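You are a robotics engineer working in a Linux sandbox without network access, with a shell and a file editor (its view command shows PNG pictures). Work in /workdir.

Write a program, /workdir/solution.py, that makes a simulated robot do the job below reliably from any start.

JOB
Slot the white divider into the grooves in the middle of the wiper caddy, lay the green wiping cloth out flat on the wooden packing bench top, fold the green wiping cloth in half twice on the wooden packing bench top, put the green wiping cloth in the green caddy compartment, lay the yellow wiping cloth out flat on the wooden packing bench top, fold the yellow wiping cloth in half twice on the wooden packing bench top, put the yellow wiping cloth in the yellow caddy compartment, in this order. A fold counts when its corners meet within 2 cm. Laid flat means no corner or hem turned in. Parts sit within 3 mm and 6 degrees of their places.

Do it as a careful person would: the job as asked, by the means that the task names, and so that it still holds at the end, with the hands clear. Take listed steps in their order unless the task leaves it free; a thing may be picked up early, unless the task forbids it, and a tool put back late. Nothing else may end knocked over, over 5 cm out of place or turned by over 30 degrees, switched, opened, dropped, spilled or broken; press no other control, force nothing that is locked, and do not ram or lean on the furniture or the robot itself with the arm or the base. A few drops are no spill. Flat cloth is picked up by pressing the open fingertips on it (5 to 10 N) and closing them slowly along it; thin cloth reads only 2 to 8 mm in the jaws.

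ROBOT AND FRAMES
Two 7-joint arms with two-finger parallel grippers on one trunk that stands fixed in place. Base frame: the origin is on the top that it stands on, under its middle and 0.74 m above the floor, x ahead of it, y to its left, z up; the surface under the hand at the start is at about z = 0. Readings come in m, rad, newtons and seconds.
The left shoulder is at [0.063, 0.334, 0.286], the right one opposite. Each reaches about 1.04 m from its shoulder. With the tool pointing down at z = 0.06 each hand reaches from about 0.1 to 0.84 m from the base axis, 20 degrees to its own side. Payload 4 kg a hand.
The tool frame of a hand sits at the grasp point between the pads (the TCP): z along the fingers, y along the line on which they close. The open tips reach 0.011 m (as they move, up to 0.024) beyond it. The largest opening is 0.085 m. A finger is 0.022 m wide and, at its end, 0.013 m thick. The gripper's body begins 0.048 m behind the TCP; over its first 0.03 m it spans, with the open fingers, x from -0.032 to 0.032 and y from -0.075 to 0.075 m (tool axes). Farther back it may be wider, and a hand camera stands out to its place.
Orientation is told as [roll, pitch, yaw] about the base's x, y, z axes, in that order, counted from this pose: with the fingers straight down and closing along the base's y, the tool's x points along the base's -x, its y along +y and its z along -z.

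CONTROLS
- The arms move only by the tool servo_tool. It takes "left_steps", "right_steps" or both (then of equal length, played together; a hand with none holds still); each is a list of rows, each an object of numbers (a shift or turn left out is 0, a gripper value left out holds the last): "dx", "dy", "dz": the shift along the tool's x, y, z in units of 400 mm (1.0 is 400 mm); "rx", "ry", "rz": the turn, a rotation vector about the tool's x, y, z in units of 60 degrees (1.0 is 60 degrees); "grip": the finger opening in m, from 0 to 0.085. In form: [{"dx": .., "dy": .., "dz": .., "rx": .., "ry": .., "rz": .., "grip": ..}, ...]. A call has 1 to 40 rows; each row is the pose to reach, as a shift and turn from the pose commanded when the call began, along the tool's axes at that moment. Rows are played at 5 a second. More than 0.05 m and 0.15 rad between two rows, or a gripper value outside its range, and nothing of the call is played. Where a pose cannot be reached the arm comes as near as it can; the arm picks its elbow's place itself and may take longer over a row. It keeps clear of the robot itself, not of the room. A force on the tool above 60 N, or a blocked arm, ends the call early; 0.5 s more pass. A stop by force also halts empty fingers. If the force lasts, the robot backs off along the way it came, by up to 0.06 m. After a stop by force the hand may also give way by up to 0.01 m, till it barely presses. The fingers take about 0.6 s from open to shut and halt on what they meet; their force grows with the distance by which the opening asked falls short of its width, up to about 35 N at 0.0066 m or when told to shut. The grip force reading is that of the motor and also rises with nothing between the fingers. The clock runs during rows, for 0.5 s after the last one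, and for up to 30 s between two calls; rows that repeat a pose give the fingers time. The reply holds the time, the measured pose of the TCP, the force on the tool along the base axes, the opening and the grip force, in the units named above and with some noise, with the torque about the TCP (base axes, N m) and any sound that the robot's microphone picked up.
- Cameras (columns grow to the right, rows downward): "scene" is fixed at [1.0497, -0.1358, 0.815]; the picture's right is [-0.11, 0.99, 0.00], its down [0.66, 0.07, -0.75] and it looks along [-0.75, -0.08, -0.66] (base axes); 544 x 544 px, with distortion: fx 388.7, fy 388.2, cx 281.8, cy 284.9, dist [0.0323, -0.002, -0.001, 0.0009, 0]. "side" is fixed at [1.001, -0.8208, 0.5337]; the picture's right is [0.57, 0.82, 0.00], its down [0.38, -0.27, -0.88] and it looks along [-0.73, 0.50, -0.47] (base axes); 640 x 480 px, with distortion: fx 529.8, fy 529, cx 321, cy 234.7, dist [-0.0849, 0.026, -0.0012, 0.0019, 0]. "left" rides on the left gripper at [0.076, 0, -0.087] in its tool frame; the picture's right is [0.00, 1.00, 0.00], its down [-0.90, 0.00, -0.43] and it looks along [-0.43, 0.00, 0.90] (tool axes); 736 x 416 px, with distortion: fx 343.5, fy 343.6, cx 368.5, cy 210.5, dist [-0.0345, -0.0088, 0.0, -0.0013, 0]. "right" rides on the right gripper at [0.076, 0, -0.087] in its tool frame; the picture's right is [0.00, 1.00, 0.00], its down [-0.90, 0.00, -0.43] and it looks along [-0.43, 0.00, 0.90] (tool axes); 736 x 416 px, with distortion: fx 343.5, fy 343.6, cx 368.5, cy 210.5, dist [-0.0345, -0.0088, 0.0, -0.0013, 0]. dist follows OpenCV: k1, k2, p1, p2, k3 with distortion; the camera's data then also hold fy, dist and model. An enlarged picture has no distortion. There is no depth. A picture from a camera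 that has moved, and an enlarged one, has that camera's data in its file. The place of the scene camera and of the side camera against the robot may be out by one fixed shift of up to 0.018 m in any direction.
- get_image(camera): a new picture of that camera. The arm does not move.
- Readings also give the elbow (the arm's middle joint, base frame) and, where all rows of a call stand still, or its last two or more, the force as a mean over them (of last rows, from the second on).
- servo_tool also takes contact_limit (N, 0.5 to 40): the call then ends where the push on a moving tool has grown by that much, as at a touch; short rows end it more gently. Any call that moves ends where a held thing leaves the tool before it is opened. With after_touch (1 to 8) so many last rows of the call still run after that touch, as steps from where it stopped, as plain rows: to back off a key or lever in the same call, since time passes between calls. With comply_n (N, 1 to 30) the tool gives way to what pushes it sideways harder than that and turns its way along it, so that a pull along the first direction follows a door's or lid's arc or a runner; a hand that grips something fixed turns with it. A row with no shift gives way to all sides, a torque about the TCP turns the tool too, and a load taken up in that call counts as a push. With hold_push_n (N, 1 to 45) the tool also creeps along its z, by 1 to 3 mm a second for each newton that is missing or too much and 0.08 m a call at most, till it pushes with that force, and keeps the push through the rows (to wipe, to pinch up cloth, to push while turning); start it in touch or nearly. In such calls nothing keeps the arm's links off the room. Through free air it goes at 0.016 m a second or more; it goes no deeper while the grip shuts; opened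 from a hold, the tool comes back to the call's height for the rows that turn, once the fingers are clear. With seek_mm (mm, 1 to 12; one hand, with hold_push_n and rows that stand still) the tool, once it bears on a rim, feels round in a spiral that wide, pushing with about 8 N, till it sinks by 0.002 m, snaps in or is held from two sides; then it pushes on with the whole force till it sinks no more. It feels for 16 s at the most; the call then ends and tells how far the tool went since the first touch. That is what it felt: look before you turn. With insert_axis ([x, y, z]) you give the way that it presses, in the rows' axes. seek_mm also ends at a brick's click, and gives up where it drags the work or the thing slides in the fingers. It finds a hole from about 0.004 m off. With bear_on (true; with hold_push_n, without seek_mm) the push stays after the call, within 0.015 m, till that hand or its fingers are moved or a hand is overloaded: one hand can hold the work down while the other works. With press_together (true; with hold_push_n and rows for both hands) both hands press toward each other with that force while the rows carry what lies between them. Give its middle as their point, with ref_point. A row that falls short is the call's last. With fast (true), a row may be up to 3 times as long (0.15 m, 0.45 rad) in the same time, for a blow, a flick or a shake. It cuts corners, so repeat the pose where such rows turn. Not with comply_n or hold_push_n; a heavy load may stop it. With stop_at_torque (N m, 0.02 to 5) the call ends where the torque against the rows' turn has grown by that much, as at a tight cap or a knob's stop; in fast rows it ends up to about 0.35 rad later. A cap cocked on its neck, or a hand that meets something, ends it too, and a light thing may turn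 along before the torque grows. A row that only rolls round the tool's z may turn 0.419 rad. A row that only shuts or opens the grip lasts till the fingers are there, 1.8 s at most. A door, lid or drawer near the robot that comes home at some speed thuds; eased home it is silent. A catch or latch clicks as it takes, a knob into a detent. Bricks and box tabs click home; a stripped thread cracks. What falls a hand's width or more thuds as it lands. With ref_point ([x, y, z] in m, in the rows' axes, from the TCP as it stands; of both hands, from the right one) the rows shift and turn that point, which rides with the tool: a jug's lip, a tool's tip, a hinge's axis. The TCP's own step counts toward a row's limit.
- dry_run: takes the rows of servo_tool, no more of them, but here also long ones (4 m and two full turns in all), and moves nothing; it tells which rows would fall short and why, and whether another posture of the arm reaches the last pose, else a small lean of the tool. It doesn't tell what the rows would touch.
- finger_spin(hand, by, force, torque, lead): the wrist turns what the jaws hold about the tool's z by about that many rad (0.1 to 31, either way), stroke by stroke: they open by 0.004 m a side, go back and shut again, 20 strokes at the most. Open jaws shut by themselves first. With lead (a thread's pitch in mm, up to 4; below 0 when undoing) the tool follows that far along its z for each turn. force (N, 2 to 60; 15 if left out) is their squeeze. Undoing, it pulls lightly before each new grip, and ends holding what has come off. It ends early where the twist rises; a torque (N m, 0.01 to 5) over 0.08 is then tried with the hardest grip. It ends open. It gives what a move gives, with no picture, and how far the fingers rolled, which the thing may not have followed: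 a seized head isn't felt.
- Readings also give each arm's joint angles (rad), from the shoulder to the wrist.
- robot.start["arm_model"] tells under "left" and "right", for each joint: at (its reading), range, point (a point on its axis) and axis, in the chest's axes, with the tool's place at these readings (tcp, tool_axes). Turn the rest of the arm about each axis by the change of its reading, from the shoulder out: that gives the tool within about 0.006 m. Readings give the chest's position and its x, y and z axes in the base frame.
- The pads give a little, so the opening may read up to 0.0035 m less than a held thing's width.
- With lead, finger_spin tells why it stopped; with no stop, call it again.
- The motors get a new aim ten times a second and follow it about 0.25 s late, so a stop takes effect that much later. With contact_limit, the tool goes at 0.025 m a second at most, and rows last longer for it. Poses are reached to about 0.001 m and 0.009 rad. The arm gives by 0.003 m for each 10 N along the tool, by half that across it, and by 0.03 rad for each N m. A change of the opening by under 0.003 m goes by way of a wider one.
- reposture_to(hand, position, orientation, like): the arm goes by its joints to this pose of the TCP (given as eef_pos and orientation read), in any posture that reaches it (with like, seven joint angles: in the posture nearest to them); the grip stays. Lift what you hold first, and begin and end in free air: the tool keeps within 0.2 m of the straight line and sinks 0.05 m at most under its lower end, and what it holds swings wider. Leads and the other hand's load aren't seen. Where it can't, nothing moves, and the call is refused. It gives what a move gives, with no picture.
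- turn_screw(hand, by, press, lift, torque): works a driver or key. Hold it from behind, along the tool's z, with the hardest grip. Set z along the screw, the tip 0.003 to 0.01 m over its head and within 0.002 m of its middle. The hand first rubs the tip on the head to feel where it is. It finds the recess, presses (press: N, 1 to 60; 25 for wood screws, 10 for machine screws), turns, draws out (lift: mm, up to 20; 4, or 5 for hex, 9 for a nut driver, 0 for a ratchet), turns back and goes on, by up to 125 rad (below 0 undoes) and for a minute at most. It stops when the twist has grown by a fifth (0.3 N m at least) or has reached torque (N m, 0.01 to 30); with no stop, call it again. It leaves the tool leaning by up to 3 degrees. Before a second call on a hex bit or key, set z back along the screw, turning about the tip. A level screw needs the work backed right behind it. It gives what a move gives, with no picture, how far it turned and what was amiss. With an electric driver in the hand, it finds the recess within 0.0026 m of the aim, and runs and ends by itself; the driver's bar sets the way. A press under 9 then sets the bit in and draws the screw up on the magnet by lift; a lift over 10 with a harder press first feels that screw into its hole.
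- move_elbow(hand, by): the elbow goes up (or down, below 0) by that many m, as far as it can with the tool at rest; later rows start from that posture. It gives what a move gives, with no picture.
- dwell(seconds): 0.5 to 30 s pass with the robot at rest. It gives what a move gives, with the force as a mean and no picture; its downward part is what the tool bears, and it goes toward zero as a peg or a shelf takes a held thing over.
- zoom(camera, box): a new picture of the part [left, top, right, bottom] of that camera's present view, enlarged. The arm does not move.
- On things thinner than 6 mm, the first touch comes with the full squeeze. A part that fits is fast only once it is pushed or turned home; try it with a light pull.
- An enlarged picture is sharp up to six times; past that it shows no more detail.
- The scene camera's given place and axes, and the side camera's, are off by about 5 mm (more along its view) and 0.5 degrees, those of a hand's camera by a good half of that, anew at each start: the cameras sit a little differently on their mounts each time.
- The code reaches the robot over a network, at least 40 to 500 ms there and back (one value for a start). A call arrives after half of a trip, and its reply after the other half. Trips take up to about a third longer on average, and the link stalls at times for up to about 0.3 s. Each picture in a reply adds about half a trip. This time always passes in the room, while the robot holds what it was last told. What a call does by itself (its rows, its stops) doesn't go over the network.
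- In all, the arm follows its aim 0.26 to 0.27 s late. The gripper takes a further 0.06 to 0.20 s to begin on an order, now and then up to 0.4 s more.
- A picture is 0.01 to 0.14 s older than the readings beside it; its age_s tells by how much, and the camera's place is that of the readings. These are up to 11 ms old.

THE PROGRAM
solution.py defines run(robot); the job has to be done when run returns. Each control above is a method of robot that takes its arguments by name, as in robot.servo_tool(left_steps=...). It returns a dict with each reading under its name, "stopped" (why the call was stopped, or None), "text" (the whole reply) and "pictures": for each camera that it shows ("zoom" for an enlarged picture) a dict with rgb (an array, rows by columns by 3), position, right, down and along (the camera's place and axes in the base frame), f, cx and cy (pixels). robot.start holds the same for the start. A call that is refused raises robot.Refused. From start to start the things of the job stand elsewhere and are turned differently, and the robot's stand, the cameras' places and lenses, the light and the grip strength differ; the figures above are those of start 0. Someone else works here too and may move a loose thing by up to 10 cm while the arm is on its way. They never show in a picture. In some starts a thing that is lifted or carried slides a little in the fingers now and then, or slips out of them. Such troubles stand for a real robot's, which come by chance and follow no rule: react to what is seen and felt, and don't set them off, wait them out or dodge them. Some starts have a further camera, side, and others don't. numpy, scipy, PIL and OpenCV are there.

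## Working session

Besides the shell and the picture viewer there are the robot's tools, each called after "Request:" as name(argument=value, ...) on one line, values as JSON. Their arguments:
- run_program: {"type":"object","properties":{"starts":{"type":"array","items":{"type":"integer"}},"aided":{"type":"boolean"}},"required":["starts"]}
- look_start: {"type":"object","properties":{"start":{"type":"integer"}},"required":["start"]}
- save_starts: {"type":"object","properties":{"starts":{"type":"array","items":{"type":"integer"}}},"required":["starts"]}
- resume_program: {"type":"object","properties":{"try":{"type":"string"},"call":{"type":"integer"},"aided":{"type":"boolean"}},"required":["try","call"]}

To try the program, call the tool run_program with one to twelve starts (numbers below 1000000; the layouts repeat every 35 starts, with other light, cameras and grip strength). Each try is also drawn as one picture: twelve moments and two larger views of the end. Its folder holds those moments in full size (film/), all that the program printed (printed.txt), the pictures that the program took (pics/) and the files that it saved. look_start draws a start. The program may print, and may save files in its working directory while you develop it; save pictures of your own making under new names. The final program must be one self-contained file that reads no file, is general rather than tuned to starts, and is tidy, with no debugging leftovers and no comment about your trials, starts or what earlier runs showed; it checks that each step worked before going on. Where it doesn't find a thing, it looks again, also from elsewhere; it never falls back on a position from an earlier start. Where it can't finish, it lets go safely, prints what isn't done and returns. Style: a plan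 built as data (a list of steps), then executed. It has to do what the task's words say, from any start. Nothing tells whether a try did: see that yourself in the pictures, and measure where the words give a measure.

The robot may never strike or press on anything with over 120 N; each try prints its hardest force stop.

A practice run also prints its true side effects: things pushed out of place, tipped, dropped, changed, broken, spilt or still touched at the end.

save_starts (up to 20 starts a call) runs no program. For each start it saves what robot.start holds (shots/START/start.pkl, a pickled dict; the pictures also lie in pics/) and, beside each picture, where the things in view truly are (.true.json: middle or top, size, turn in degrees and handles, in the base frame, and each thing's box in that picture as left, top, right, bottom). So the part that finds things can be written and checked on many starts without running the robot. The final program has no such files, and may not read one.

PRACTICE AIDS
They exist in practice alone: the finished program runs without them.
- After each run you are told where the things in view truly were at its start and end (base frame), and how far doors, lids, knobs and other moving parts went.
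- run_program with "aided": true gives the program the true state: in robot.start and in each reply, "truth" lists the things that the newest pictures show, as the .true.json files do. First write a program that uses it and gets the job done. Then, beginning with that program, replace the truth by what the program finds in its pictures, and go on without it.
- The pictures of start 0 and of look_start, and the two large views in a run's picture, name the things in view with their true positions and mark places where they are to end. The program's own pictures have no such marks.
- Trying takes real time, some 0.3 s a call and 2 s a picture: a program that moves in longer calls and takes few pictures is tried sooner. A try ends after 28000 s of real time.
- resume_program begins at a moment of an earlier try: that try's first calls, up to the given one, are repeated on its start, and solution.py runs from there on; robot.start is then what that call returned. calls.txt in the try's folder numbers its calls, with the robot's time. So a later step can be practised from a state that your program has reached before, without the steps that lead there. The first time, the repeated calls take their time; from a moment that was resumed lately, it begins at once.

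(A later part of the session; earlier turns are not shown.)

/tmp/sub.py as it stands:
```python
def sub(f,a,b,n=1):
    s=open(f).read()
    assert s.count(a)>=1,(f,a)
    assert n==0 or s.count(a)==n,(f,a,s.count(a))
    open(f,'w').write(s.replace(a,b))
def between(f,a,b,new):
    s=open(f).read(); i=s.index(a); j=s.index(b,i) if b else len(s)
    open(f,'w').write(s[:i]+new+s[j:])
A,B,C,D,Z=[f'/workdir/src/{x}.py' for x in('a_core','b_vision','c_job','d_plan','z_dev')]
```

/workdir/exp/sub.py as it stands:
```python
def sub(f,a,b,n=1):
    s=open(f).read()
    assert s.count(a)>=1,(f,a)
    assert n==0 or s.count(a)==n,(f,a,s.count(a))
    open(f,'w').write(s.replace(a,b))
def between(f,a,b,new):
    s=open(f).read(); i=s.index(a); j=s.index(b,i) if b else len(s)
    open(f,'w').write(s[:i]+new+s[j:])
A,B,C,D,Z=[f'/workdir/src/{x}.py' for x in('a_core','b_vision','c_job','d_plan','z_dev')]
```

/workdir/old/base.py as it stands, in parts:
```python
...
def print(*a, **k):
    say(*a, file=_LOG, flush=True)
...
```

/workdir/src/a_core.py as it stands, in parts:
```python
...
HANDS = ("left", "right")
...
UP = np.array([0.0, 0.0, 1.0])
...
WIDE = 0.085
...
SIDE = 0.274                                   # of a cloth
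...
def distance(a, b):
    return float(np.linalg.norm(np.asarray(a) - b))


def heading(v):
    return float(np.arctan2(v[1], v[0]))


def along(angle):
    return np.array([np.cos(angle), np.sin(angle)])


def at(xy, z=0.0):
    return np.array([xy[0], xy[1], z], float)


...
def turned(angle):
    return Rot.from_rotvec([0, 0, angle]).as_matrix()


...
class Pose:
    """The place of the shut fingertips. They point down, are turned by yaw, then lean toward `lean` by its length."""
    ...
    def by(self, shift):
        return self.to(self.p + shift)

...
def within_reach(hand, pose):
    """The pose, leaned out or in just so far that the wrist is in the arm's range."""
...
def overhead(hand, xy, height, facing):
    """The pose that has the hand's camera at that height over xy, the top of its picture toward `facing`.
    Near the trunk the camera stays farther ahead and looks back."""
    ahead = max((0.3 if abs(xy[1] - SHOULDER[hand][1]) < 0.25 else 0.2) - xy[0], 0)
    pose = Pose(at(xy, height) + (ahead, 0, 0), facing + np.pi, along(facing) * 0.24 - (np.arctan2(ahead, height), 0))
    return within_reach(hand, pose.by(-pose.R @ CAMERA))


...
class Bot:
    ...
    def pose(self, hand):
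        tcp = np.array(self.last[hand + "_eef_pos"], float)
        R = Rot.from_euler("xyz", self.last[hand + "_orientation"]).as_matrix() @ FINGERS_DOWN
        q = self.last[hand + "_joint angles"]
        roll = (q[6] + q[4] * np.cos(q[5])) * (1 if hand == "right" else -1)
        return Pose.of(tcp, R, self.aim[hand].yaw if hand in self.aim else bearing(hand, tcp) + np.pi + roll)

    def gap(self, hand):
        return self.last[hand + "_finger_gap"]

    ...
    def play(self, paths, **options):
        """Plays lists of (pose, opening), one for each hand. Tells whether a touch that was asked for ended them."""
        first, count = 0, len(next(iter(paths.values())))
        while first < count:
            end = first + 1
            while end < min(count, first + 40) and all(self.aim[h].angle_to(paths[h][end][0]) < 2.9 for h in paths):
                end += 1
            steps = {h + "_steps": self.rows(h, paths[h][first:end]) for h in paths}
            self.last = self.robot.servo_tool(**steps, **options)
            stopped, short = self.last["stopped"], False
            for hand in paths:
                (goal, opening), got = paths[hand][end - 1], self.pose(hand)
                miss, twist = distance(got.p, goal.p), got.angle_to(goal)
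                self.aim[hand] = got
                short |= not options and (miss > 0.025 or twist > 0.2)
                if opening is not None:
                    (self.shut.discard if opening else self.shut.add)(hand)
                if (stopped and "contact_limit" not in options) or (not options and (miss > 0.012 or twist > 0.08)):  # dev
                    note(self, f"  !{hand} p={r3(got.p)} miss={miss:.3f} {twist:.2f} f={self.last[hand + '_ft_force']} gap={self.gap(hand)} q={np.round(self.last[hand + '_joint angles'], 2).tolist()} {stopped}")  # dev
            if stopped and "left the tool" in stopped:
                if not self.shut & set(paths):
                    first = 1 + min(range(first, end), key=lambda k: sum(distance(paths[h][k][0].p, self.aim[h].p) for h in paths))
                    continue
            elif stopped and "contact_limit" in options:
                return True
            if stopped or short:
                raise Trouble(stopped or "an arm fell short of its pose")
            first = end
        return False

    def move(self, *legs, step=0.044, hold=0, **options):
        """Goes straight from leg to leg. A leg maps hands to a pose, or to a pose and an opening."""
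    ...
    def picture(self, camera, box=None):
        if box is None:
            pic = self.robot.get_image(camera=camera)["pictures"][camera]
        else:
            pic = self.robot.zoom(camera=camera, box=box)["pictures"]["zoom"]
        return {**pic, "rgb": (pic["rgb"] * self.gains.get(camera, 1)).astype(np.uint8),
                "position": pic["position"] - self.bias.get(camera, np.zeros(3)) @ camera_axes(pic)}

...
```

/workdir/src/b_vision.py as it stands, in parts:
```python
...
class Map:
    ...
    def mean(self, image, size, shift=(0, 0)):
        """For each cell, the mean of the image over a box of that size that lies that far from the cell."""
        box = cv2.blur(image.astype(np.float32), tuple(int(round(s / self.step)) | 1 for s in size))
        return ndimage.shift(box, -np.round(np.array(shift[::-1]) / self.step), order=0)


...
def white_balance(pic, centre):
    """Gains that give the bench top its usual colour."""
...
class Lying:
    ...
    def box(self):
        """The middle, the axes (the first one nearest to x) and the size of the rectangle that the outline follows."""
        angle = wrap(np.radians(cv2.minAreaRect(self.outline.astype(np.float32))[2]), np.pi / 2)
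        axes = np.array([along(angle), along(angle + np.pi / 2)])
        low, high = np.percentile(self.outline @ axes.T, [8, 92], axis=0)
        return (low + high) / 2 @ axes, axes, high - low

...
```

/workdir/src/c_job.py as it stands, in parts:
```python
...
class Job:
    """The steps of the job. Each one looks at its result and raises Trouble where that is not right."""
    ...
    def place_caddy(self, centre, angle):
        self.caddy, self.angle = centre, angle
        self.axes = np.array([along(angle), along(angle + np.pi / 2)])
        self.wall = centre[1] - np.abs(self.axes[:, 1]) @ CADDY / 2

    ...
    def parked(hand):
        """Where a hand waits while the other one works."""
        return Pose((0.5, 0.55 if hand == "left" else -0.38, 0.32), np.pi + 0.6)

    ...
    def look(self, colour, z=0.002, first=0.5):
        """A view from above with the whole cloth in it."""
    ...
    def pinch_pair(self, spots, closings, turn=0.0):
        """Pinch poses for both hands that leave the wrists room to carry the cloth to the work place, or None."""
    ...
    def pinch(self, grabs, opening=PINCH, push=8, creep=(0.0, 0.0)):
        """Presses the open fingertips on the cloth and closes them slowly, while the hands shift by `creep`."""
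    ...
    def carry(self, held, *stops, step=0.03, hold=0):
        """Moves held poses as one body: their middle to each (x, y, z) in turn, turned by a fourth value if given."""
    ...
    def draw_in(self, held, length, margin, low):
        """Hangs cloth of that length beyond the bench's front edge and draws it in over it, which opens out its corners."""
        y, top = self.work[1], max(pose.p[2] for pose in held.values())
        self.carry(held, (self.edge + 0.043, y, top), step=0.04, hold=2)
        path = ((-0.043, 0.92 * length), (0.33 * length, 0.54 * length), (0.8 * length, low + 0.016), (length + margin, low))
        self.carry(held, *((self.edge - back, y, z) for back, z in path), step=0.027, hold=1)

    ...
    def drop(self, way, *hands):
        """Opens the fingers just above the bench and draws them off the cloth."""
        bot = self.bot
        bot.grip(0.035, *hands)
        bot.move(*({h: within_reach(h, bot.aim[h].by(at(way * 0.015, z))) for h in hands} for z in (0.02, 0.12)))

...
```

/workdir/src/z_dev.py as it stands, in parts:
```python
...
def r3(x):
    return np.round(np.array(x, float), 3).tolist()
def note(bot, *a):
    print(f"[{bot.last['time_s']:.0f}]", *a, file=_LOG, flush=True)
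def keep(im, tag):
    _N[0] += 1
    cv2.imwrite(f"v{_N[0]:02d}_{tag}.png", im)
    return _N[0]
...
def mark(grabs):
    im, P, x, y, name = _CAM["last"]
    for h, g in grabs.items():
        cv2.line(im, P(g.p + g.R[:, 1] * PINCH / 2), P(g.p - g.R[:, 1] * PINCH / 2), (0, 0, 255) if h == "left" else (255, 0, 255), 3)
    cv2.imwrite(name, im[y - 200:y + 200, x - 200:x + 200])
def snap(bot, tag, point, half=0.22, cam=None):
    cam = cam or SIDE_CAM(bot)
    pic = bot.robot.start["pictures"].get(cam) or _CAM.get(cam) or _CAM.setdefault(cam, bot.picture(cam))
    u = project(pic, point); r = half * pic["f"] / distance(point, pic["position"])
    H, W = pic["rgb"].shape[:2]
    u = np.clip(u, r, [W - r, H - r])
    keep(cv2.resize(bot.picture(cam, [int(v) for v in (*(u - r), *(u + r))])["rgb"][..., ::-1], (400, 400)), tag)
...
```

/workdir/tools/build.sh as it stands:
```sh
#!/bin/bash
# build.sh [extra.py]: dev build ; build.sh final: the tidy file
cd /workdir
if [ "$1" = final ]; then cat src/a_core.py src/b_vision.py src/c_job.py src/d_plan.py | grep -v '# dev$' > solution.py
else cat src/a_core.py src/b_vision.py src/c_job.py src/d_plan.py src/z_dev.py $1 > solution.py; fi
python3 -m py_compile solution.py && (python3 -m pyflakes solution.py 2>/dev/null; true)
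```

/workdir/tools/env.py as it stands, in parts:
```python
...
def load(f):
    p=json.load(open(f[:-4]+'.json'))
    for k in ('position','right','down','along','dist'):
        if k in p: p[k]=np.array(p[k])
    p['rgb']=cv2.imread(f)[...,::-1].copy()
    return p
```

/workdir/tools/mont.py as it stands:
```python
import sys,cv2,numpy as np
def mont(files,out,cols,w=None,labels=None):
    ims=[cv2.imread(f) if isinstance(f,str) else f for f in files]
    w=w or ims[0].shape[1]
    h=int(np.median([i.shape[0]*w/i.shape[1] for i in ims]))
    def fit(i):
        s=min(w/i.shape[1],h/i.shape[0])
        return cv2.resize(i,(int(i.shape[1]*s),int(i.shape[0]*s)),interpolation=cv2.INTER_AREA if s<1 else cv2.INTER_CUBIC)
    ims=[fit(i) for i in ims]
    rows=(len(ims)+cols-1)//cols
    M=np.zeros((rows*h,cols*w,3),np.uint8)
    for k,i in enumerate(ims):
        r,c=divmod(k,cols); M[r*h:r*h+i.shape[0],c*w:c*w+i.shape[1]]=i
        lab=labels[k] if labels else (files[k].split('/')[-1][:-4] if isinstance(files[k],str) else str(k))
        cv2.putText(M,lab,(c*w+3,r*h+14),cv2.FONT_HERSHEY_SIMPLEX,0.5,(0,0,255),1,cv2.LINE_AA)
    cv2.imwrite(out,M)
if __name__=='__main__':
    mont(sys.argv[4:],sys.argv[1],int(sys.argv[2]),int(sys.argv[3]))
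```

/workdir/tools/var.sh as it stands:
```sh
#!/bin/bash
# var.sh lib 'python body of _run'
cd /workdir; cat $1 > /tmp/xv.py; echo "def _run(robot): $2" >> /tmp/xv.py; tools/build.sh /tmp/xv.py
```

```bash
cd /workdir; cat /tmp/xr.py; cat /tmp/xa.py; cat /tmp/x4.py; cat tools/show.sh; cat tools/brief.py; ls tries 2>/dev/null | tail -30; ls
```

```text
def setup(robot, caddy=(0.345, 0.315), work=(0.4, 0.04), side=-1, edge=0.552):
    job = Job(robot); job.place_caddy(np.array(caddy), 0.0); job.edge = edge; job.work = np.array(work); job.side = side
    job.half = {"green": 1, "yellow": -1}
    for h in HANDS:
        job.bot.gains[h] = white_balance(job.bot.picture(h), job.bot.aim[h].p[:2] * (0.8, 0.5))
    job.where["green"] = job.work
    return job
def peek(bot, tag, hands=HANDS):
    for h in hands:
        keep(cv2.resize(bot.picture(h, [218, 116, 518, 416])["rgb"][..., ::-1], (400, 400)), tag + h[0])
def smooth_watch(self, way, *hands):
    bot = self.bot
    peek(bot, "drag")
    bot.move(*({h: bot.aim[h].to(at(bot.aim[h].p[:2] - way * back, z)) for h in hands} for back, z in ((0.004, 0.014), (0.01, 0.005))))
    peek(bot, "down")
    bot.play({h: [(bot.aim[h].by(at(way * shift)), gap) for gap, shift in [(0, 0)] * 3 + [(0, 0.007), (0, 0.014)]] for h in hands}, hold_push_n=4)
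    note(bot, [r3(bot.aim[h].p) for h in hands], [bot.last[h + "_ft_force"] for h in hands])
    strokes = [(gap, gap / 2) for gap in np.linspace(0.007, PINCH + 0.002, 7)]
    bot.play({h: [(bot.aim[h].by(at(way * shift)), gap) for gap, shift in strokes + strokes[-1:]] for h in hands}, hold_push_n=4)
    note(bot, [r3(bot.aim[h].p) for h in hands], [bot.last[h + "_ft_force"] for h in hands])
    peek(bot, "open")
    bot.rise(0.12, *hands)
def rounds(job, n, colour="green"):
    for _ in range(n):
        view = job.look(colour)
        hem = job.choose_hem(view, [])
        job.pinch(hem[0]); job.where[colour] = job.work
        peek(job.bot, "pinch")
        job.lay_by_hem(*hem[1:], bunched=False)
    job.look(colour)
def setup(robot, caddy=(0.345, 0.315), work=(0.4, 0.04), side=-1, edge=0.56):
    job = Job(robot); job.place_caddy(np.array(caddy), 0.0); job.edge = edge; job.work = np.array(work); job.side = side
    job.half = {"green": 1, "yellow": -1}
    for h in HANDS:
        job.bot.gains[h] = white_balance(job.bot.picture(h), job.bot.aim[h].p[:2] * (0.8, 0.5))
    job.where["green"] = job.work
    return job
def clasp(job, hand, rim, inward, depth=0.026, opening=0.042, tilt=0.12, push=8):
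    bot = job.bot
    spot = rim + inward * (depth - opening / 2)
    g = Pose(at(spot, 0.002), jaw_yaw(hand, spot, heading(inward), np.pi + 0.01), inward * tilt)
    bot.move({h: job.parked(h) for h in HANDS} | {hand: (g.by(0.1 * UP), opening)}, {hand: g.by(0.03 * UP)}, {hand: g.by(0.012 * UP)})
    bot.play({hand: [(g.by(0.006 * UP), opening)] * 6}, hold_push_n=push)
    a = bot.aim[hand]; note(bot, "pressed", r3(a.p))
    snap(bot, "pressed", [*rim, 0.01], 0.07, cam=CAM)
    gaps = np.r_[np.linspace(opening, 0, 9)[1:], 0]
    bot.play({hand: [(Pose(a.p + at(inward * (opening - max(gap, 0.008)) / 2), a.yaw, a.lean), gap) for gap in gaps]}, hold_push_n=push)
    bot.move({hand: (bot.aim[hand], 0)}, hold=1)
    note(bot, "clasp", depth, opening, tilt, r3(bot.aim[hand].p), bot.gap(hand))
    snap(bot, "shut", [*rim, 0.01], 0.07, cam=CAM)
def trial(job, **k):
    bot = job.bot
    centre, (u, v), size = job.view.box()
    clasp(job, "left", centre - u * size[0] / 2, u, **k)
    held = job.held("left"); p = held["left"].p[:2]
    job.carry(held, (*p, 0.02), (*(p + 0.04 * u), 0.08), (*(p + 0.08 * u), 0.14, -heading(u)), step=0.025, hold=1)
    snap(bot, "hang", [*(p + 0.08 * u), 0.08], 0.1, cam=CAM)
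    job.draw_in(job.held("left"), 0.112, 0.035, 0.012)
    job.drop(-along(0), "left")
    job.where["green"] = np.array([job.edge - 0.1, job.work[1]])
    job.look("green", 0.007)
CAM = "side"
def press_pinch(job, hand, spot, closing, opening, push, rows=8):
    bot = job.bot
    g = job.pinch_pose(hand, spot, closing, np.pi)
    ab = lambda z: g.by(z * UP + g.R[:, 2] * shortfall(opening))
    bot.move({"right": job.parked("right"), hand: (ab(0.1), opening)}, *({hand: ab(z)} for z in (0.04, 0.02, 0.008)))
    bot.play({hand: [(ab(0.004), opening)] * 6}, hold_push_n=push)
    z = bot.aim[hand].p[2]
    gaps = np.r_[np.linspace(opening, 0, rows + 1)[1:], 0]
    bot.play({hand: [(bot.aim[hand], gap) for gap in gaps]}, hold_push_n=push)
    bot.move({hand: (bot.aim[hand], 0)}, hold=1)
    note(bot, "pp", opening, push, round(z, 4), round(bot.aim[hand].p[2], 4), bot.gap(hand))
def second(robot, opening=0.042, push=8, du=0.0, dv=0.0, rows=8):
    job = setup(robot); bot = job.bot
    job.where["green"] = np.array([0.46, 0.04])
    centre, (u, v), size = job.look("green", 0.003).box()
    press_pinch(job, "left", centre + du * u + dv * v, v, opening, push, rows)
    held = job.held("left"); m = held["left"].p[:2]
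    job.carry(held, (*m, 0.06), step=0.025, hold=1)
    snap(bot, "lift", [*m, 0.03], 0.11, cam="scene")
    job.carry(held, (*m, 0.1), (*m, 0.14, -np.pi / 2 - heading(u)), step=0.025)
    snap(bot, "hang", [*m, 0.08], 0.11, cam="scene")
    job.draw_in(job.held("left"), (SIDE - opening) / 2, 0.035, 0.012)
    job.drop(-along(0), "left")
    job.look("green", 0.007)
    return job
def probe(robot, *variants):
    job = setup(robot); bot = job.bot
    job.where["green"] = np.array([0.46, 0.04])
    centre, (u, v), size = job.look("green", 0.003).box()
    for opening, push, du, dv, rows in variants:
        press_pinch(job, "left", centre + du * u + dv * v, v, opening, push, rows)
        a = bot.aim["left"]
        try: bot.move({"left": a.by(0.045 * UP)}, step=0.025, hold=1)
        except Trouble: pass
        snap(bot, f"o{opening * 1000:.0f}p{push}u{du * 1000:.0f}", [*a.p[:2] + (0.04, 0), 0.02], 0.08, cam="side")
        bot.move({"left": a.by(0.004 * UP)}, step=0.025)
        bot.play({"left": [(bot.aim["left"], gap) for gap in np.r_[0, 0, np.linspace(0.01, opening + 0.012, 7)]]}, hold_push_n=4)
        bot.rise(0.06, "left")
def finish(job, u):
    bot = job.bot
    held = job.held("left"); m = held["left"].p[:2]
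    job.carry(held, (*m, 0.1), (*m, 0.14, -np.pi / 2 - heading(u)), step=0.025)
    snap(bot, "hang", [*m, 0.08], 0.11, cam="scene")
    job.draw_in(job.held("left"), 0.116, 0.035, 0.012)
    job.drop(-along(0), "left")
    job.look("green", 0.007)
def ridge(robot, lift=0.03, opening=0.045, z=0.003, first=0.042):
    job = setup(robot); bot = job.bot
    job.where["green"] = np.array([0.46, 0.04])
    centre, (u, v), size = job.look("green", 0.003).box()
    press_pinch(job, "left", centre - u * (size[0] / 2 - 0.012), v, first, 8)
    a = bot.aim["left"]
    snap(bot, "gather", [*centre, 0.02], 0.1, cam="side")
    bot.move({"left": a.by(lift * UP)}, {"left": a.by(0.006 * UP)}, step=0.02)
    bot.grip(opening, "left")
    bot.move({"left": a.to(at(centre, 0.008))}, {"left": a.to(at(centre, z - shortfall(opening)))}, step=0.02)
    snap(bot, "astride", [*centre, 0.02], 0.1, cam="side")
    bot.play({"left": [(a.to(at(centre, z - shortfall(g))), g) for g in np.r_[np.linspace(opening, 0, 7)[1:], 0, 0]]})
    note(bot, "gap", bot.gap("left"), bot.last["left_ft_force"])
    snap(bot, "shut", [*centre, 0.02], 0.1, cam="side")
    finish(job, u)
    return job
ROUNDS = 14
def extent(job, centre, u, v, tag):
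    pic = job.bot.picture("left")
    m = Map(pic, centre, 0.003, (0.17, 0.1), 0.001, heading(v))
    mask = colour_mask(m.rgb, "green") & m.seen
    cover = mask[40:161].sum(0) / np.maximum(m.seen[40:161].sum(0), 1)
    on = np.nonzero(cover > 0.25)[0] - 170
    keep(np.vstack([cv2.resize(pic["rgb"], (400, 226)), cv2.resize(m.rgb, (400, 174))])[..., ::-1], tag)
    import pickle; pickle.dump(({**pic, "rgb": cv2.imencode(".jpg", pic["rgb"], [1, 96])[1]}, centre, u, v), open(f"p{_N[0]:02d}.pkl", "wb"))
    return int(on.min()), int(on.max())
def trials(job, colour):
    bot = job.bot
    V = [(0.066, 2, 0), (0.066, 6, 0), (0.066, 14, 0), (0.085, 6, 0), (0.05, 6, 0), (0.085, 2, 0)]
    k = int(bot.last["time_s"] * 10) % len(V)
    for opening, push, du in V[k:] + V[:k]:
        centre, (u, v), size = job.view.box()
        try: job.pinch({"left": job.pinch_pose("left", centre + du * u, v, np.pi)}, opening, push)
        except Trouble as t: note(bot, t)
        note(bot, "TRIAL", opening, push, du, "gap", bot.gap("left"), "ends", extent(job, centre, u, v, f"o{opening * 1000:.0f}p{push}"), "of", r3(size[1]))
        job.spread(job.held("left"), v, [(gap, 0) for gap in np.linspace(0, min(opening + 0.004, WIDE), 11)])
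        job.look(colour, 0.0034, 0.36)
PLAN = [PLAN[0], PLAN[2][:4] + (0,), PLAN[3][:4] + (1,), ("trials", trials, ("green",), 0, 0), PLAN[4][:3] + (0, 0), PLAN[5][:3] + (0, 0)]
#!/bin/bash
# usage: show.sh NNN [width] [cols] [starts regex] [tag regex]: montage of the v*.png of run NNN
cd /workdir
python3 - "$1" "${2:-200}" "${3:-8}" "${4:-.*}" "${5:-.*}" <<'PY'
import sys,glob,re; sys.path.insert(0,'tools')
from mont import mont
F=[];Lb=[]
for d in sorted(glob.glob(f'runs/{sys.argv[1]}_start*'),key=lambda d:int(d.split('start')[1])):
    if not re.fullmatch(sys.argv[4],d.split('start')[1]): continue
    for f in sorted(glob.glob(d+'/v[0-9]*.png'),key=lambda f:int(f.split('/v')[-1].split('_')[0])):
        t=f.split('/')[-1][1:-4]
        if re.fullmatch(sys.argv[5],t.split('_')[1]) or re.fullmatch(sys.argv[5],t.split('_')[0]): F.append(f);Lb.append(d.split('start')[1]+':'+t)
mont(F,'view/a.png',int(sys.argv[3]),int(sys.argv[2]),Lb)
PY
import sys,re,glob
n=sys.argv[1]
for d in sorted(glob.glob(f'/workdir/runs/{n}_start*'),key=lambda d:int(d.split('start')[1])):
    if len(sys.argv)>2 and d.split('start')[1] not in sys.argv[2:]: continue
    print('\n==',d.split('start')[1],end='')
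    for l in open(d+'/log.txt'):
        l=l.strip().replace(', ',',')
        m=re.match(r'\[(\d+)\] (.*)',l)
        if not m:
            if 'Error' in l and 'raise' not in l: print('\n',l[:150],end='')
            continue
        t,b=m.groups()
        if re.match('STEP|settle|caddy|divider|spread|seated',b): continue
        if b.startswith('look'):
            k=re.match(r'look (\d+) (\w+) area (\S+) at (\S+) flaws (\S+) hems (\S+) box (\S+) misfit (\S+) relief (\S+)',b).groups()
            mm=lambda s:','.join(str(round(float(x)*1000)) for x in s.strip('[]').split(','))
            print(f'\n{t} #{k[0]}{k[1]} a{float(k[2]):.2f}'+(f' {mm(k[6])} m{mm(k[7])} r{k[8]}' if float(k[2])>0.9 or int(mm(k[7]).split(',')[0])<20 else ''),end='')
        elif b.startswith('pinch'): print(' g'+'/'.join(f'{float(g)*1000:.1f}' for g in re.findall(r'\],([-\d.e]+)\)',b)),end='')
        elif b.startswith('RELAY'): k=b.split(); print(f' R c{float(k[2]):.1f} s{float(k[4]):.2f} t{float(k[6]):.1f} w{k[8][:-2]}',end='')
        elif b.startswith('in '): print(' in',b.split(']')[0].split(',')[-1],end='')
        elif b.strip().startswith('!'): print('\n  ',t,re.sub('; the commanded.*','',b.strip())[:170],end='')
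        else: print(' '+b[:70],end='')
print()
__pycache__
exp
old
pics
runs
shots
solution.py
src
start0
tools
view
```

```bash
cd /workdir; python3 - <<'E'
import pickle,glob
s=pickle.load(open(sorted(glob.glob('shots/*/start.pkl'))[0],'rb'))
for h in ('left','right'):
    m=s['arm_model'][h]
    print(h,[j['range'] for j in (m['joints'] if 'joints' in m else m)])
E
tools/show.sh 046 300 5 '.*' 'fine|ends|clasp|stowed'; which gcc cc g++; nproc
```

```text
2Traceback (most recent call last):
  File "<stdin>", line 5, in <module>
TypeError: string indices must be integers, not 'str'
which: no gcc in (/usr/local/sbin:/usr/local/bin:/usr/sbin:/usr/bin:/sbin:/bin)
which: no cc in (/usr/local/sbin:/usr/local/bin:/usr/sbin:/usr/bin:/sbin:/bin)
which: no g++ in (/usr/local/sbin:/usr/local/bin:/usr/sbin:/usr/bin:/sbin:/bin)
```

View /workdir/view/a.png

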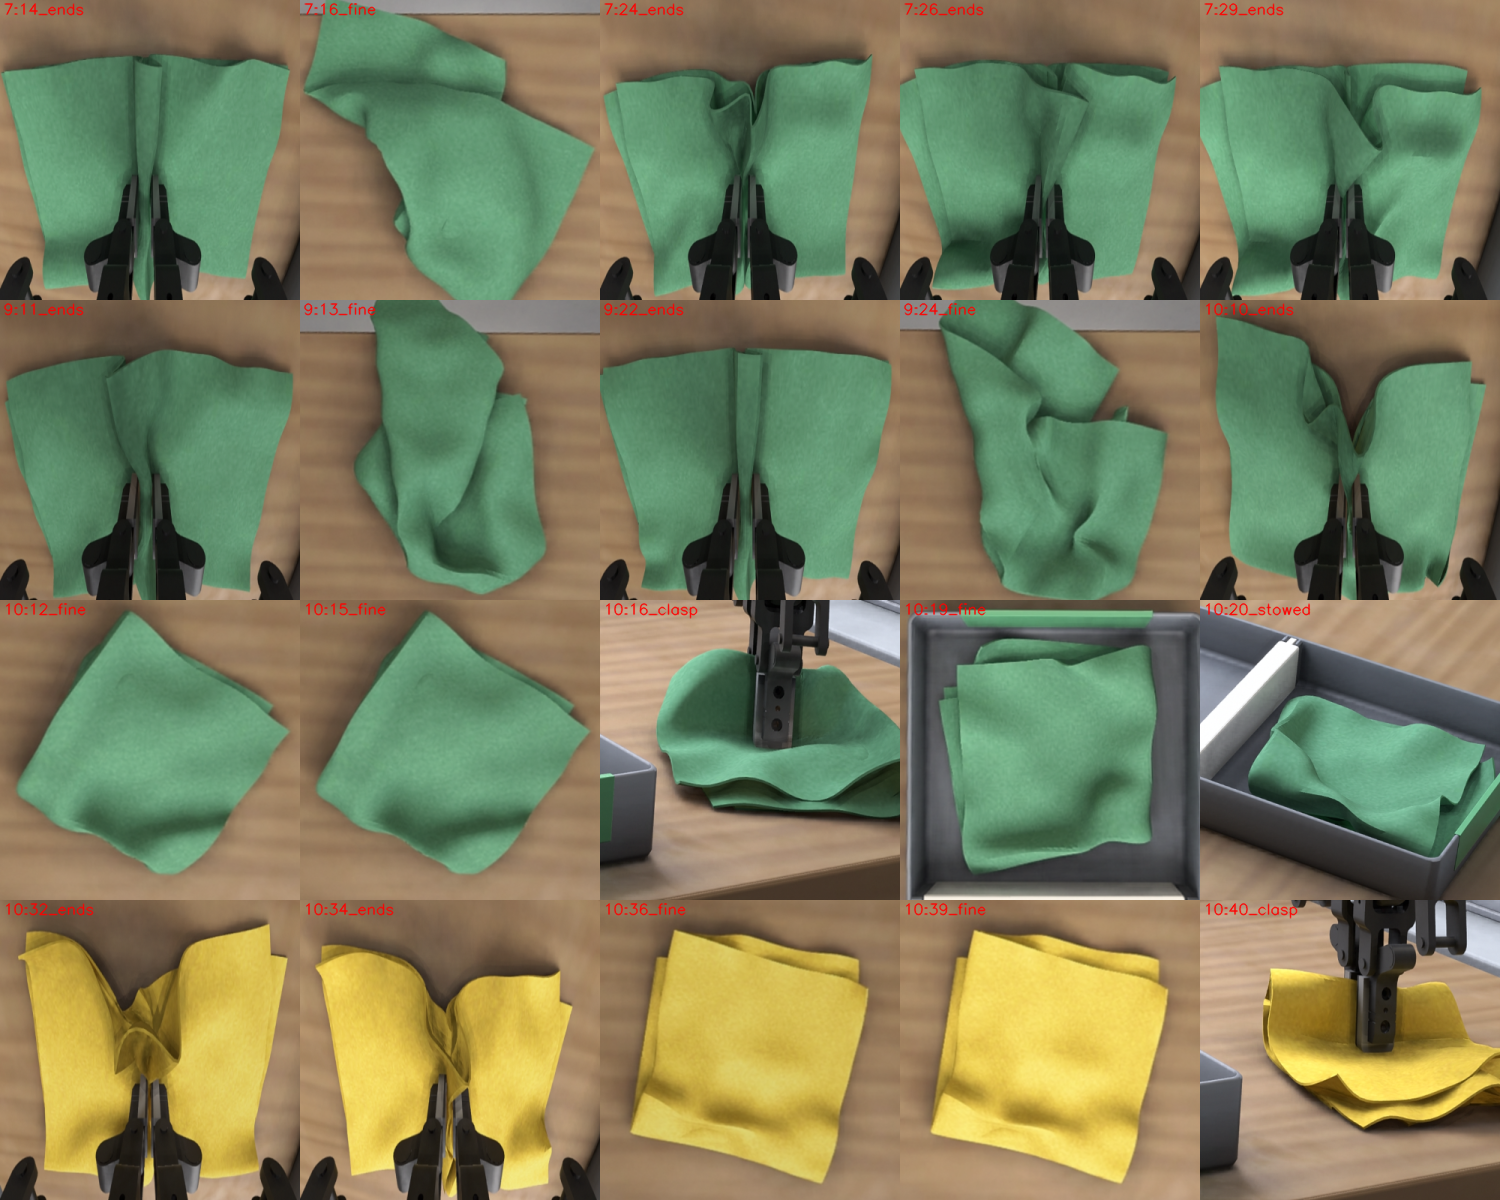

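```bash
cd /workdir; grep -l TRIAL runs/*/log.txt; grep -h TRIAL runs/*/log.txt | cut -c1-120; grep -h -B1 ENDS runs/046*/log.txt | cut -c1-140; python3 - <<'E'
import pickle,glob
s=pickle.load(open(sorted(glob.glob('shots/*/start.pkl'))[0],'rb'))
print(str(s['arm_model'])[:1500])
E
ls runs | tail -32 | tr '\n' ' '
```

```text
runs/045_start14/log.txt
[292] TRIAL 0.05 6 0 gap 0.0046 ends (-126, 124) of 0.27
[318] TRIAL 0.085 2 0 gap 0.0054 ends (-106, 106) of 0.264
[345] TRIAL 0.066 2 0 gap 0.0052 ends (-111, 111) of 0.268
[378] TRIAL 0.066 6 0 gap 0.0055 ends (-111, 107) of 0.262
[341] pinch [('l', [0.413, 0.166, 0.002], [-0.0, 0.0], 0.0053)]
[341] ENDS 0.066 4 [0.112, 0.11] shrink 0.053
--
[734] pinch [('l', [0.453, 0.192, 0.003], [-0.0, -0.0], 0.0029)]
[734] ENDS 0.066 4 [0.1, 0.109] shrink 0.069
--
[765] pinch [('l', [0.46, 0.191, 0.003], [-0.0, -0.0], 0.0061)]
[765] ENDS 0.075 2 [0.104, 0.1] shrink 0.074
--
[497] pinch [('l', [0.451, 0.195, 0.002], [-0.0, -0.0], 0.011)]
[497] ENDS 0.066 4 [0.111, 0.118] shrink 0.044
--
[736] pinch [('l', [0.46, 0.188, 0.006], [-0.0, -0.0], 0.0056)]
[736] ENDS 0.066 4 [0.121, 0.103] shrink 0.047
--
[767] pinch [('l', [0.46, 0.192, 0.002], [-0.0, -0.0], 0.0027)]
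[767] ENDS 0.075 2 [0.125, 0.105] shrink 0.041
--
[816] pinch [('l', [0.439, 0.176, 0.002], [-0.0, -0.0], 0.0031)]
[816] ENDS 0.066 7 [0.125, 0.115] shrink 0.031
--
[356] pinch [('l', [0.457, 0.195, 0.002], [-0.0, 0.0], 0.0114)]
[356] ENDS 0.066 4 [0.118, 0.123] shrink 0.035
--
[594] pinch [('l', [0.454, 0.188, 0.002], [-0.0, 0.0], 0.0114)]
[594] ENDS 0.066 4 [0.12, 0.121] shrink 0.032
{'left': {'at': [0.62099, 0.76393, -0.06597, 0.78767, 0.04555, 1.59069, 2.474], 'range': [[-3.05433, 3.05433], [-2.19911, 2.19911], [-3.05433, 3.05433], [0.03491, 2.53073], [-3.05433, 3.05433], [-2.04204, 2.04204], [-3.05433, 3.05433]], 'point': [[0.06, 0.33, -0.1283], [0.0631, 0.3344, 0.0], [0.1852, 0.2549, 0.152], [0.2996, 0.1652, 0.3042], [0.4593, 0.0312, 0.3087], [0.5424, -0.0345, 0.3108], [0.5423, -0.0347, 0.1434]], 'axis': [[0.0, 0.0, -1.0], [0.5818, 0.8134, 0.0], [0.5626, -0.4024, 0.7221], [0.6192, 0.7839, -0.0456], [0.7851, -0.619, 0.0203], [0.6191, 0.7853, 0.0], [0.0003, -0.0002, -1.0]], 'slides': [False, False, False, False, False, False, False], 'tcp': [0.5424, -0.0347, 0.0013], 'tool_axes': [[-1.0, 0.0, -0.0003], [0.0, 1.0, -0.0002], [0.0003, -0.0002, -1.0]]}, 'right': {'at': [-0.33161, 0.14643, 0.35535, 1.56992, -0.05131, 1.43431, -2.45114], 'range': [[-3.05433, 3.05433], [-2.19911, 2.19911], [-3.05433, 3.05433], [0.03491, 2.53073], [-3.05433, 3.05433], [-2.04204, 2.04204], [-3.05433, 3.05433]], 'point': [[0.06, -0.33, -0.1283], [0.0582, -0.3351, 0.0], [0.0852, -0.3511, 0.2082], [0.1182, -0.3562, 0.416], [0.2814, -0.4828, 0.3873], [0.3625, -0.5495, 0.3729], [0.3626, -0.5493, 0.2055]], 'axis': [[0.0, 0.0, 1.0], [0.3256, 0.9455, 0.0], [-0.1379, 0.0475, -0.9893], [0.6307, 0.7743, -0.0508], [-0.7638, 0.631, 0.1359], [0.6369, 0.7709, 0.0], [-0.0001, 0.0001, 1.0]], 'slides': [False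, False, False, False, False, False, False], 'tcp': [0.3626, -0.5494, 0.0634], 'tool_axes
032_start107 032_start108 032_start14 032_start23 032_start5 032_start8 033_start14 033_start2 033_start3 033_start6 034_start8 035_start8 036_start8 037_start8 038_start8 039_start8 040_start8 041_start8 042_start8 043_start10 043_start7 043_start8 043_start9 044_start8 045_start10 045_start14 045_start7 045_start9 046_start10 046_start2 046_start7 046_start9 
```

```bash
cd /workdir; python3 - <<'E'
exec(open('/tmp/sub.py').read())
sub(A,'''                if not self.shut & set(paths):
                    first = 1 + min(range(first, end), key=lambda k: sum(distance(paths[h][k][0].p, self.aim[h].p) for h in paths))
                    continue
''','''                if not self.shut & set(paths):
                    done = min(range(first, end), key=lambda k: sum(distance(paths[h][k][0].p, self.aim[h].p) for h in paths))
                    return self.move(*({h: paths[h][k] for h in paths} for k in range(min(done + 1, count - 1), count)), step=0.048, **options)
''')
E
cat > /tmp/xk.py <<'E'
def _run(robot):
    job = Job(robot); bot = job.bot
    job.edge = 0.56
    for y, near, far in ((0.19, "left", "right"), (0.04, "left", "right")):
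        s = 1 if near == "left" else -1
        try:
            bot.move({"left": (overhead("left", (0.45, 0.3), 0.36, np.pi / 2), WIDE), "right": (job.parked("right"), WIDE)})
            g = {near: Pose((0.415, y, 0.06), np.pi + s * np.pi), far: Pose((0.52, y, 0.06), np.pi)}
            bot.move({near: g[near].by(0.08 * UP)})
            note(bot, "near", r3(bot.aim[near].p), r3(bot.aim[near].yaw), r3(bot.last[near + "_joint angles"]), bot.last[near + "_elbow"])
            bot.move({h: within_reach(h, g[h].by(0.08 * UP)) for h in g})
            bot.move(g, hold=2)
            for h in g: note(bot, "down", h, r3(bot.aim[h].p), r3(bot.aim[h].yaw), r3(bot.aim[h].lean), r3(bot.last[h + "_joint angles"]), bot.last[h + "_elbow"], bot.last[h + "_ft_force"])
            keep(bot.picture("scene")["rgb"][..., ::-1], "k")
            mid = np.array([0.4675, y, 0])
            legs = [{h: within_reach(h, Pose(at(m, z) + turned(t) @ at(g[h].p - mid), g[h].yaw + t)) for h in g} for m, z, t in ((mid, 0.13, 0), (mid, 0.14, -s * np.pi / 4), (mid, 0.14, -s * np.pi / 2))]
            bot.move(*legs, step=0.025, hold=1)
            for h in g: note(bot, "turned", h, r3(bot.aim[h].p), r3(bot.aim[h].yaw), r3(bot.aim[h].lean), r3(bot.last[h + "_joint angles"]), bot.last[h + "_ft_force"])
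            bot.move({h: within_reach(h, Pose(at((0.6, y), 0.14) + turned(-s * np.pi / 2) @ at(g[h].p - mid), g[h].yaw - s * np.pi / 2)) for h in g}, hold=1)
            for h in g: note(bot, "out", h, r3(bot.aim[h].p), r3(bot.aim[h].yaw), r3(bot.aim[h].lean), r3(bot.last[h + "_joint angles"]), bot.last[h + "_ft_force"])
            keep(bot.picture("scene")["rgb"][..., ::-1], "k")
        except (Trouble, robot.Refused) as t:
            note(bot, "TROUBLE", t, bot.last["text"][:600])
E
tools/build.sh /tmp/xk.py
```

```text
(no output)
```

Request:
run_program(starts=[1], aided=true)

```text
start 1: the program ran to its end; ended at 26 s after 7 calls; force stops 0; side effects: none; picture: runs/047_start1/film.png
truly, at the start (base frame, m): white divider middle [0.487, 0.121, 0.018], turned 96.0 degrees; green wiping cloth middle [0.454, -0.647, 0.015]; wooden packing bench top top [0.17, -0.225, 0.0], turned -90.0 degrees; green caddy compartment top [0.44, -0.085, 0.004], turned 90.0 degrees; yellow wiping cloth middle [0.125, -0.607, 0.021]; yellow caddy compartment top [0.25, -0.085, 0.004], turned 90.0 degrees; wiper caddy middle [0.345, -0.085, 0.02], turned 90.0 degrees
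truly, at the end (base frame, m): white divider middle [0.487, 0.121, 0.018], turned 96.0 degrees; green wiping cloth middle [0.454, -0.647, 0.015]; wooden packing bench top top [0.17, -0.225, 0.0], turned -90.0 degrees; green caddy compartment top [0.44, -0.085, 0.004], turned 90.0 degrees; yellow wiping cloth middle [0.125, -0.607, 0.021]; yellow caddy compartment top [0.25, -0.085, 0.004], turned 90.0 degrees; wiper caddy middle [0.345, -0.085, 0.02], turned 90.0 degrees
```

```bash
cd /workdir; cat runs/047*/log.txt | cut -c1-420; tools/show.sh 047 400 4
```

```text
[12] near [0.415, 0.191, 0.14] 6.278 [1.243, 0.663, 1.337, 1.962, -0.719, 1.126, -2.738] [0.1528, 0.0837, 0.6136]
[15]   !right p=[0.519, 0.114, 0.165] miss=0.080 0.08 f=[-0.1, 0.5, 0.8] gap=0.0854 q=[0.77, 0.86, 0.02, 0.92, -0.02, 1.33, -0.68] None
[15] TROUBLE an arm fell short of its pose time_s: 14.9
left_eef_pos: [0.4145, 0.1904, 0.1639]
left_orientation: [-0.003, -0.003, 0.0]
left_ft_force: [-0.1, 0.2, -0.3]
left_moment: [0.02, 0.01, -0.03]
left_finger_gap: 0.0851
left_finger_force: 0.0
left_joint angles: [1.244, 0.656, 1.339, 1.974, -0.728, 1.114, -2.735]
left_elbow: [0.1543, 0.0851, 0.6154]
right_eef_pos: [0.5187, 0.1138, 0.1893]
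right_orientation: [-0.026, 0.028, -3.061]
right_ft_force: [-0.1, 0.5, 0.8]
right_moment: [0.0, -0.04, -0.01]
right_finger_gap: 0.0854
right_finger_force: 0.1
right_joint angles: [0.773, 0.857, 0.017, 0.915, -0.016, 1.332, -0.679]
right_elbow: [0.
[21] near [0.413, 0.04, 0.139] 6.283 [1.436, 0.843, 1.34, 1.717, -0.852, 1.302, -3.049] [0.1135, 0.0146, 0.5611]
[26]   !right p=[0.519, 0.013, 0.151] miss=0.029 0.04 f=[-1.0, -3.1, 1.3] gap=0.0854 q=[0.47, 0.76, -0.32, 1.21, 0.23, 1.21, -0.75] None
[26] TROUBLE an arm fell short of its pose time_s: 25.7
left_eef_pos: [0.4153, 0.0415, 0.1627]
left_orientation: [-0.007, 0.0, 0.004]
left_ft_force: [-0.5, 3.2, -0.7]
left_moment: [-0.23, 0.05, 0.14]
left_finger_gap: 0.0851
left_finger_force: 0.0
left_joint angles: [1.44, 0.876, 1.393, 1.724, -0.899, 1.337, -3.005]
left_elbow: [0.1142, 0.0065, 0.5521]
right_eef_pos: [0.5187, 0.0131, 0.1751]
right_orientation: [-0.005, -0.002, -3.101]
right_ft_force: [-1.0, -3.1, 1.3]
right_moment: [0.23, 0.11, 0.13]
right_finger_gap: 0.0854
right_finger_force: 0.0
right_joint angles: [0.473, 0.756, -0.325, 1.21, 0.229, 1.21, -0.754]
right_elbow: [0.318
numpy/_core/fromnumeric.py:3860: RuntimeWarning: Mean of empty slice.
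  return _methods._mean(a, axis=axis, dtype=dtype,
numpy/_core/_methods.py:144: RuntimeWarning: invalid value encountered in scalar divide
  ret = ret.dtype.type(ret / rcount)
Traceback (most recent call last):
  File "<stdin>", line 9, in <module>
  File "/workdir/tools/mont.py", line 5, in mont
    h=int(np.median([i.shape[0]*w/i.shape[1] for i in ims]))
ValueError: cannot convert float NaN to integer
```

```bash
cd /workdir; cat > /tmp/xf.py <<'E'
def setup(robot, caddy=(0.345, 0.315), work=(0.4, 0.04), side=-1, edge=0.552, where=None):
    job = Job(robot); job.place_caddy(np.array(caddy), 0.0); job.edge = edge; job.work = np.array(work); job.side = side
    job.half = {"green": 1, "yellow": -1}
    for h in HANDS:
        job.bot.gains[h] = white_balance(job.bot.picture(h), job.bot.aim[h].p[:2] * (0.8, 0.5))
    job.where["green"] = job.work if where is None else np.array(where)
    return job
def own(bot, h, tag):
    keep(cv2.resize(bot.picture(h, [160, 0, 576, 416])["rgb"][..., ::-1], (400, 400)), tag)
def two(job, opening=0.08, push=4, a=0.016, b=0.016, near="right", colour="green"):
    bot = job.bot
    centre, (u, v), size = job.view.box()
    far = "left" if near == "right" else "right"
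    turn = (np.pi / 2 if near == "right" else -np.pi / 2) - heading(u)
    grabs = job.pinch_pair({near: centre - u * (size[0] / 2 - a), far: centre + u * (size[0] / 2 - b)}, {h: v for h in HANDS}, turn)
    mark(grabs)
    job.pinch(grabs, opening, push)
    own(bot, far, "far"); own(bot, near, "near")
    snap(bot, "shut", [*centre, 0.02], 0.11, cam="side")
    held = job.held(*HANDS)
    middle = np.mean([pose.p[:2] for pose in held.values()], 0)
    job.carry(held, (*middle, 0.125), step=0.025, hold=1)
    snap(bot, "hang", [*middle, 0.07], 0.1, cam="scene")
    job.carry(held, (*middle, 0.14, turn), step=0.025, hold=1)
    snap(bot, "turned", [*middle, 0.07], 0.1, cam="side")
    note(bot, "gaps", bot.gap("left"), bot.gap("right"))
    job.draw_in(job.held(*HANDS), (SIDE - opening) / 2, 0.035, 0.012)
    snap(bot, "laid", [job.edge - 0.08, job.work[1], 0.02], 0.1, cam="side")
    job.drop(-along(0), *HANDS)
    job.where[colour] = np.array([job.edge - 0.1, job.work[1]])
    view = job.look(colour, 0.007, 0.36)
    snap(bot, "folded", [*view.centre, 0.0], 0.09, cam="scene")
    snap(bot, "folded", [*view.centre, 0.0], 0.09, cam="side")
E
tools/var.sh /tmp/xf.py 'job = setup(robot); job.lay_flat("green"); job.fold_once("green"); two(job)'
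```

```text
(no output)
```

Request:
resume_program(try="024_start8", call=27, aided=true)

```text
start 8: the program ran to its end; ended at 170 s after 50 calls; force stops 0; side effects: none; picture: runs/048_start8/film.png
truly, at the start (base frame, m): white divider middle [0.415, 0.525, 0.018], turned 48.0 degrees; green wiping cloth middle [0.404, -0.317, 0.016]; wooden packing bench top top [0.17, 0.175, 0.0], turned -90.0 degrees; green caddy compartment top [0.44, 0.315, 0.004], turned 90.0 degrees; yellow wiping cloth middle [0.132, -0.185, 0.021]; yellow caddy compartment top [0.25, 0.315, 0.004], turned 90.0 degrees; wiper caddy middle [0.345, 0.315, 0.02], turned 90.0 degrees
truly, at the end (base frame, m): white divider middle [0.415, 0.525, 0.018], turned 48.0 degrees; green wiping cloth middle [0.458, 0.043, 0.005]; wooden packing bench top top [0.17, 0.175, 0.0], turned -90.0 degrees; green caddy compartment top [0.44, 0.315, 0.004], turned 90.0 degrees; yellow wiping cloth middle [0.132, -0.185, 0.021]; yellow caddy compartment top [0.25, 0.315, 0.004], turned 90.0 degrees; wiper caddy middle [0.345, 0.315, 0.02], turned 90.0 degrees
truly, parts that move: blue sample box left front ear turns from 90 (shut) to 0 (open) degrees: -0 at the start, -0 to -0 on the way, -0 at the end
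```

```bash
cd /workdir; python3 tools/brief.py 048; tools/show.sh 048 300 5
```

```text
== 8
74 #1g a0.92 272,268 m39,56 r0.13 R c2.2 s0.26 t1.6 w-1 g2.5/5.0
109 #2g a0.99 274,272 m2,4 r0.07 FLAT g2.5/2.4
134 #3g a0.50 138,274 m4,5 r0.08 FOLD extra [0.001,0.002] gap 0.002 g5.3/6.0 gaps 0.0034 0.0041
169 #11g a0.26 146,136 m10,12 r0.19
```

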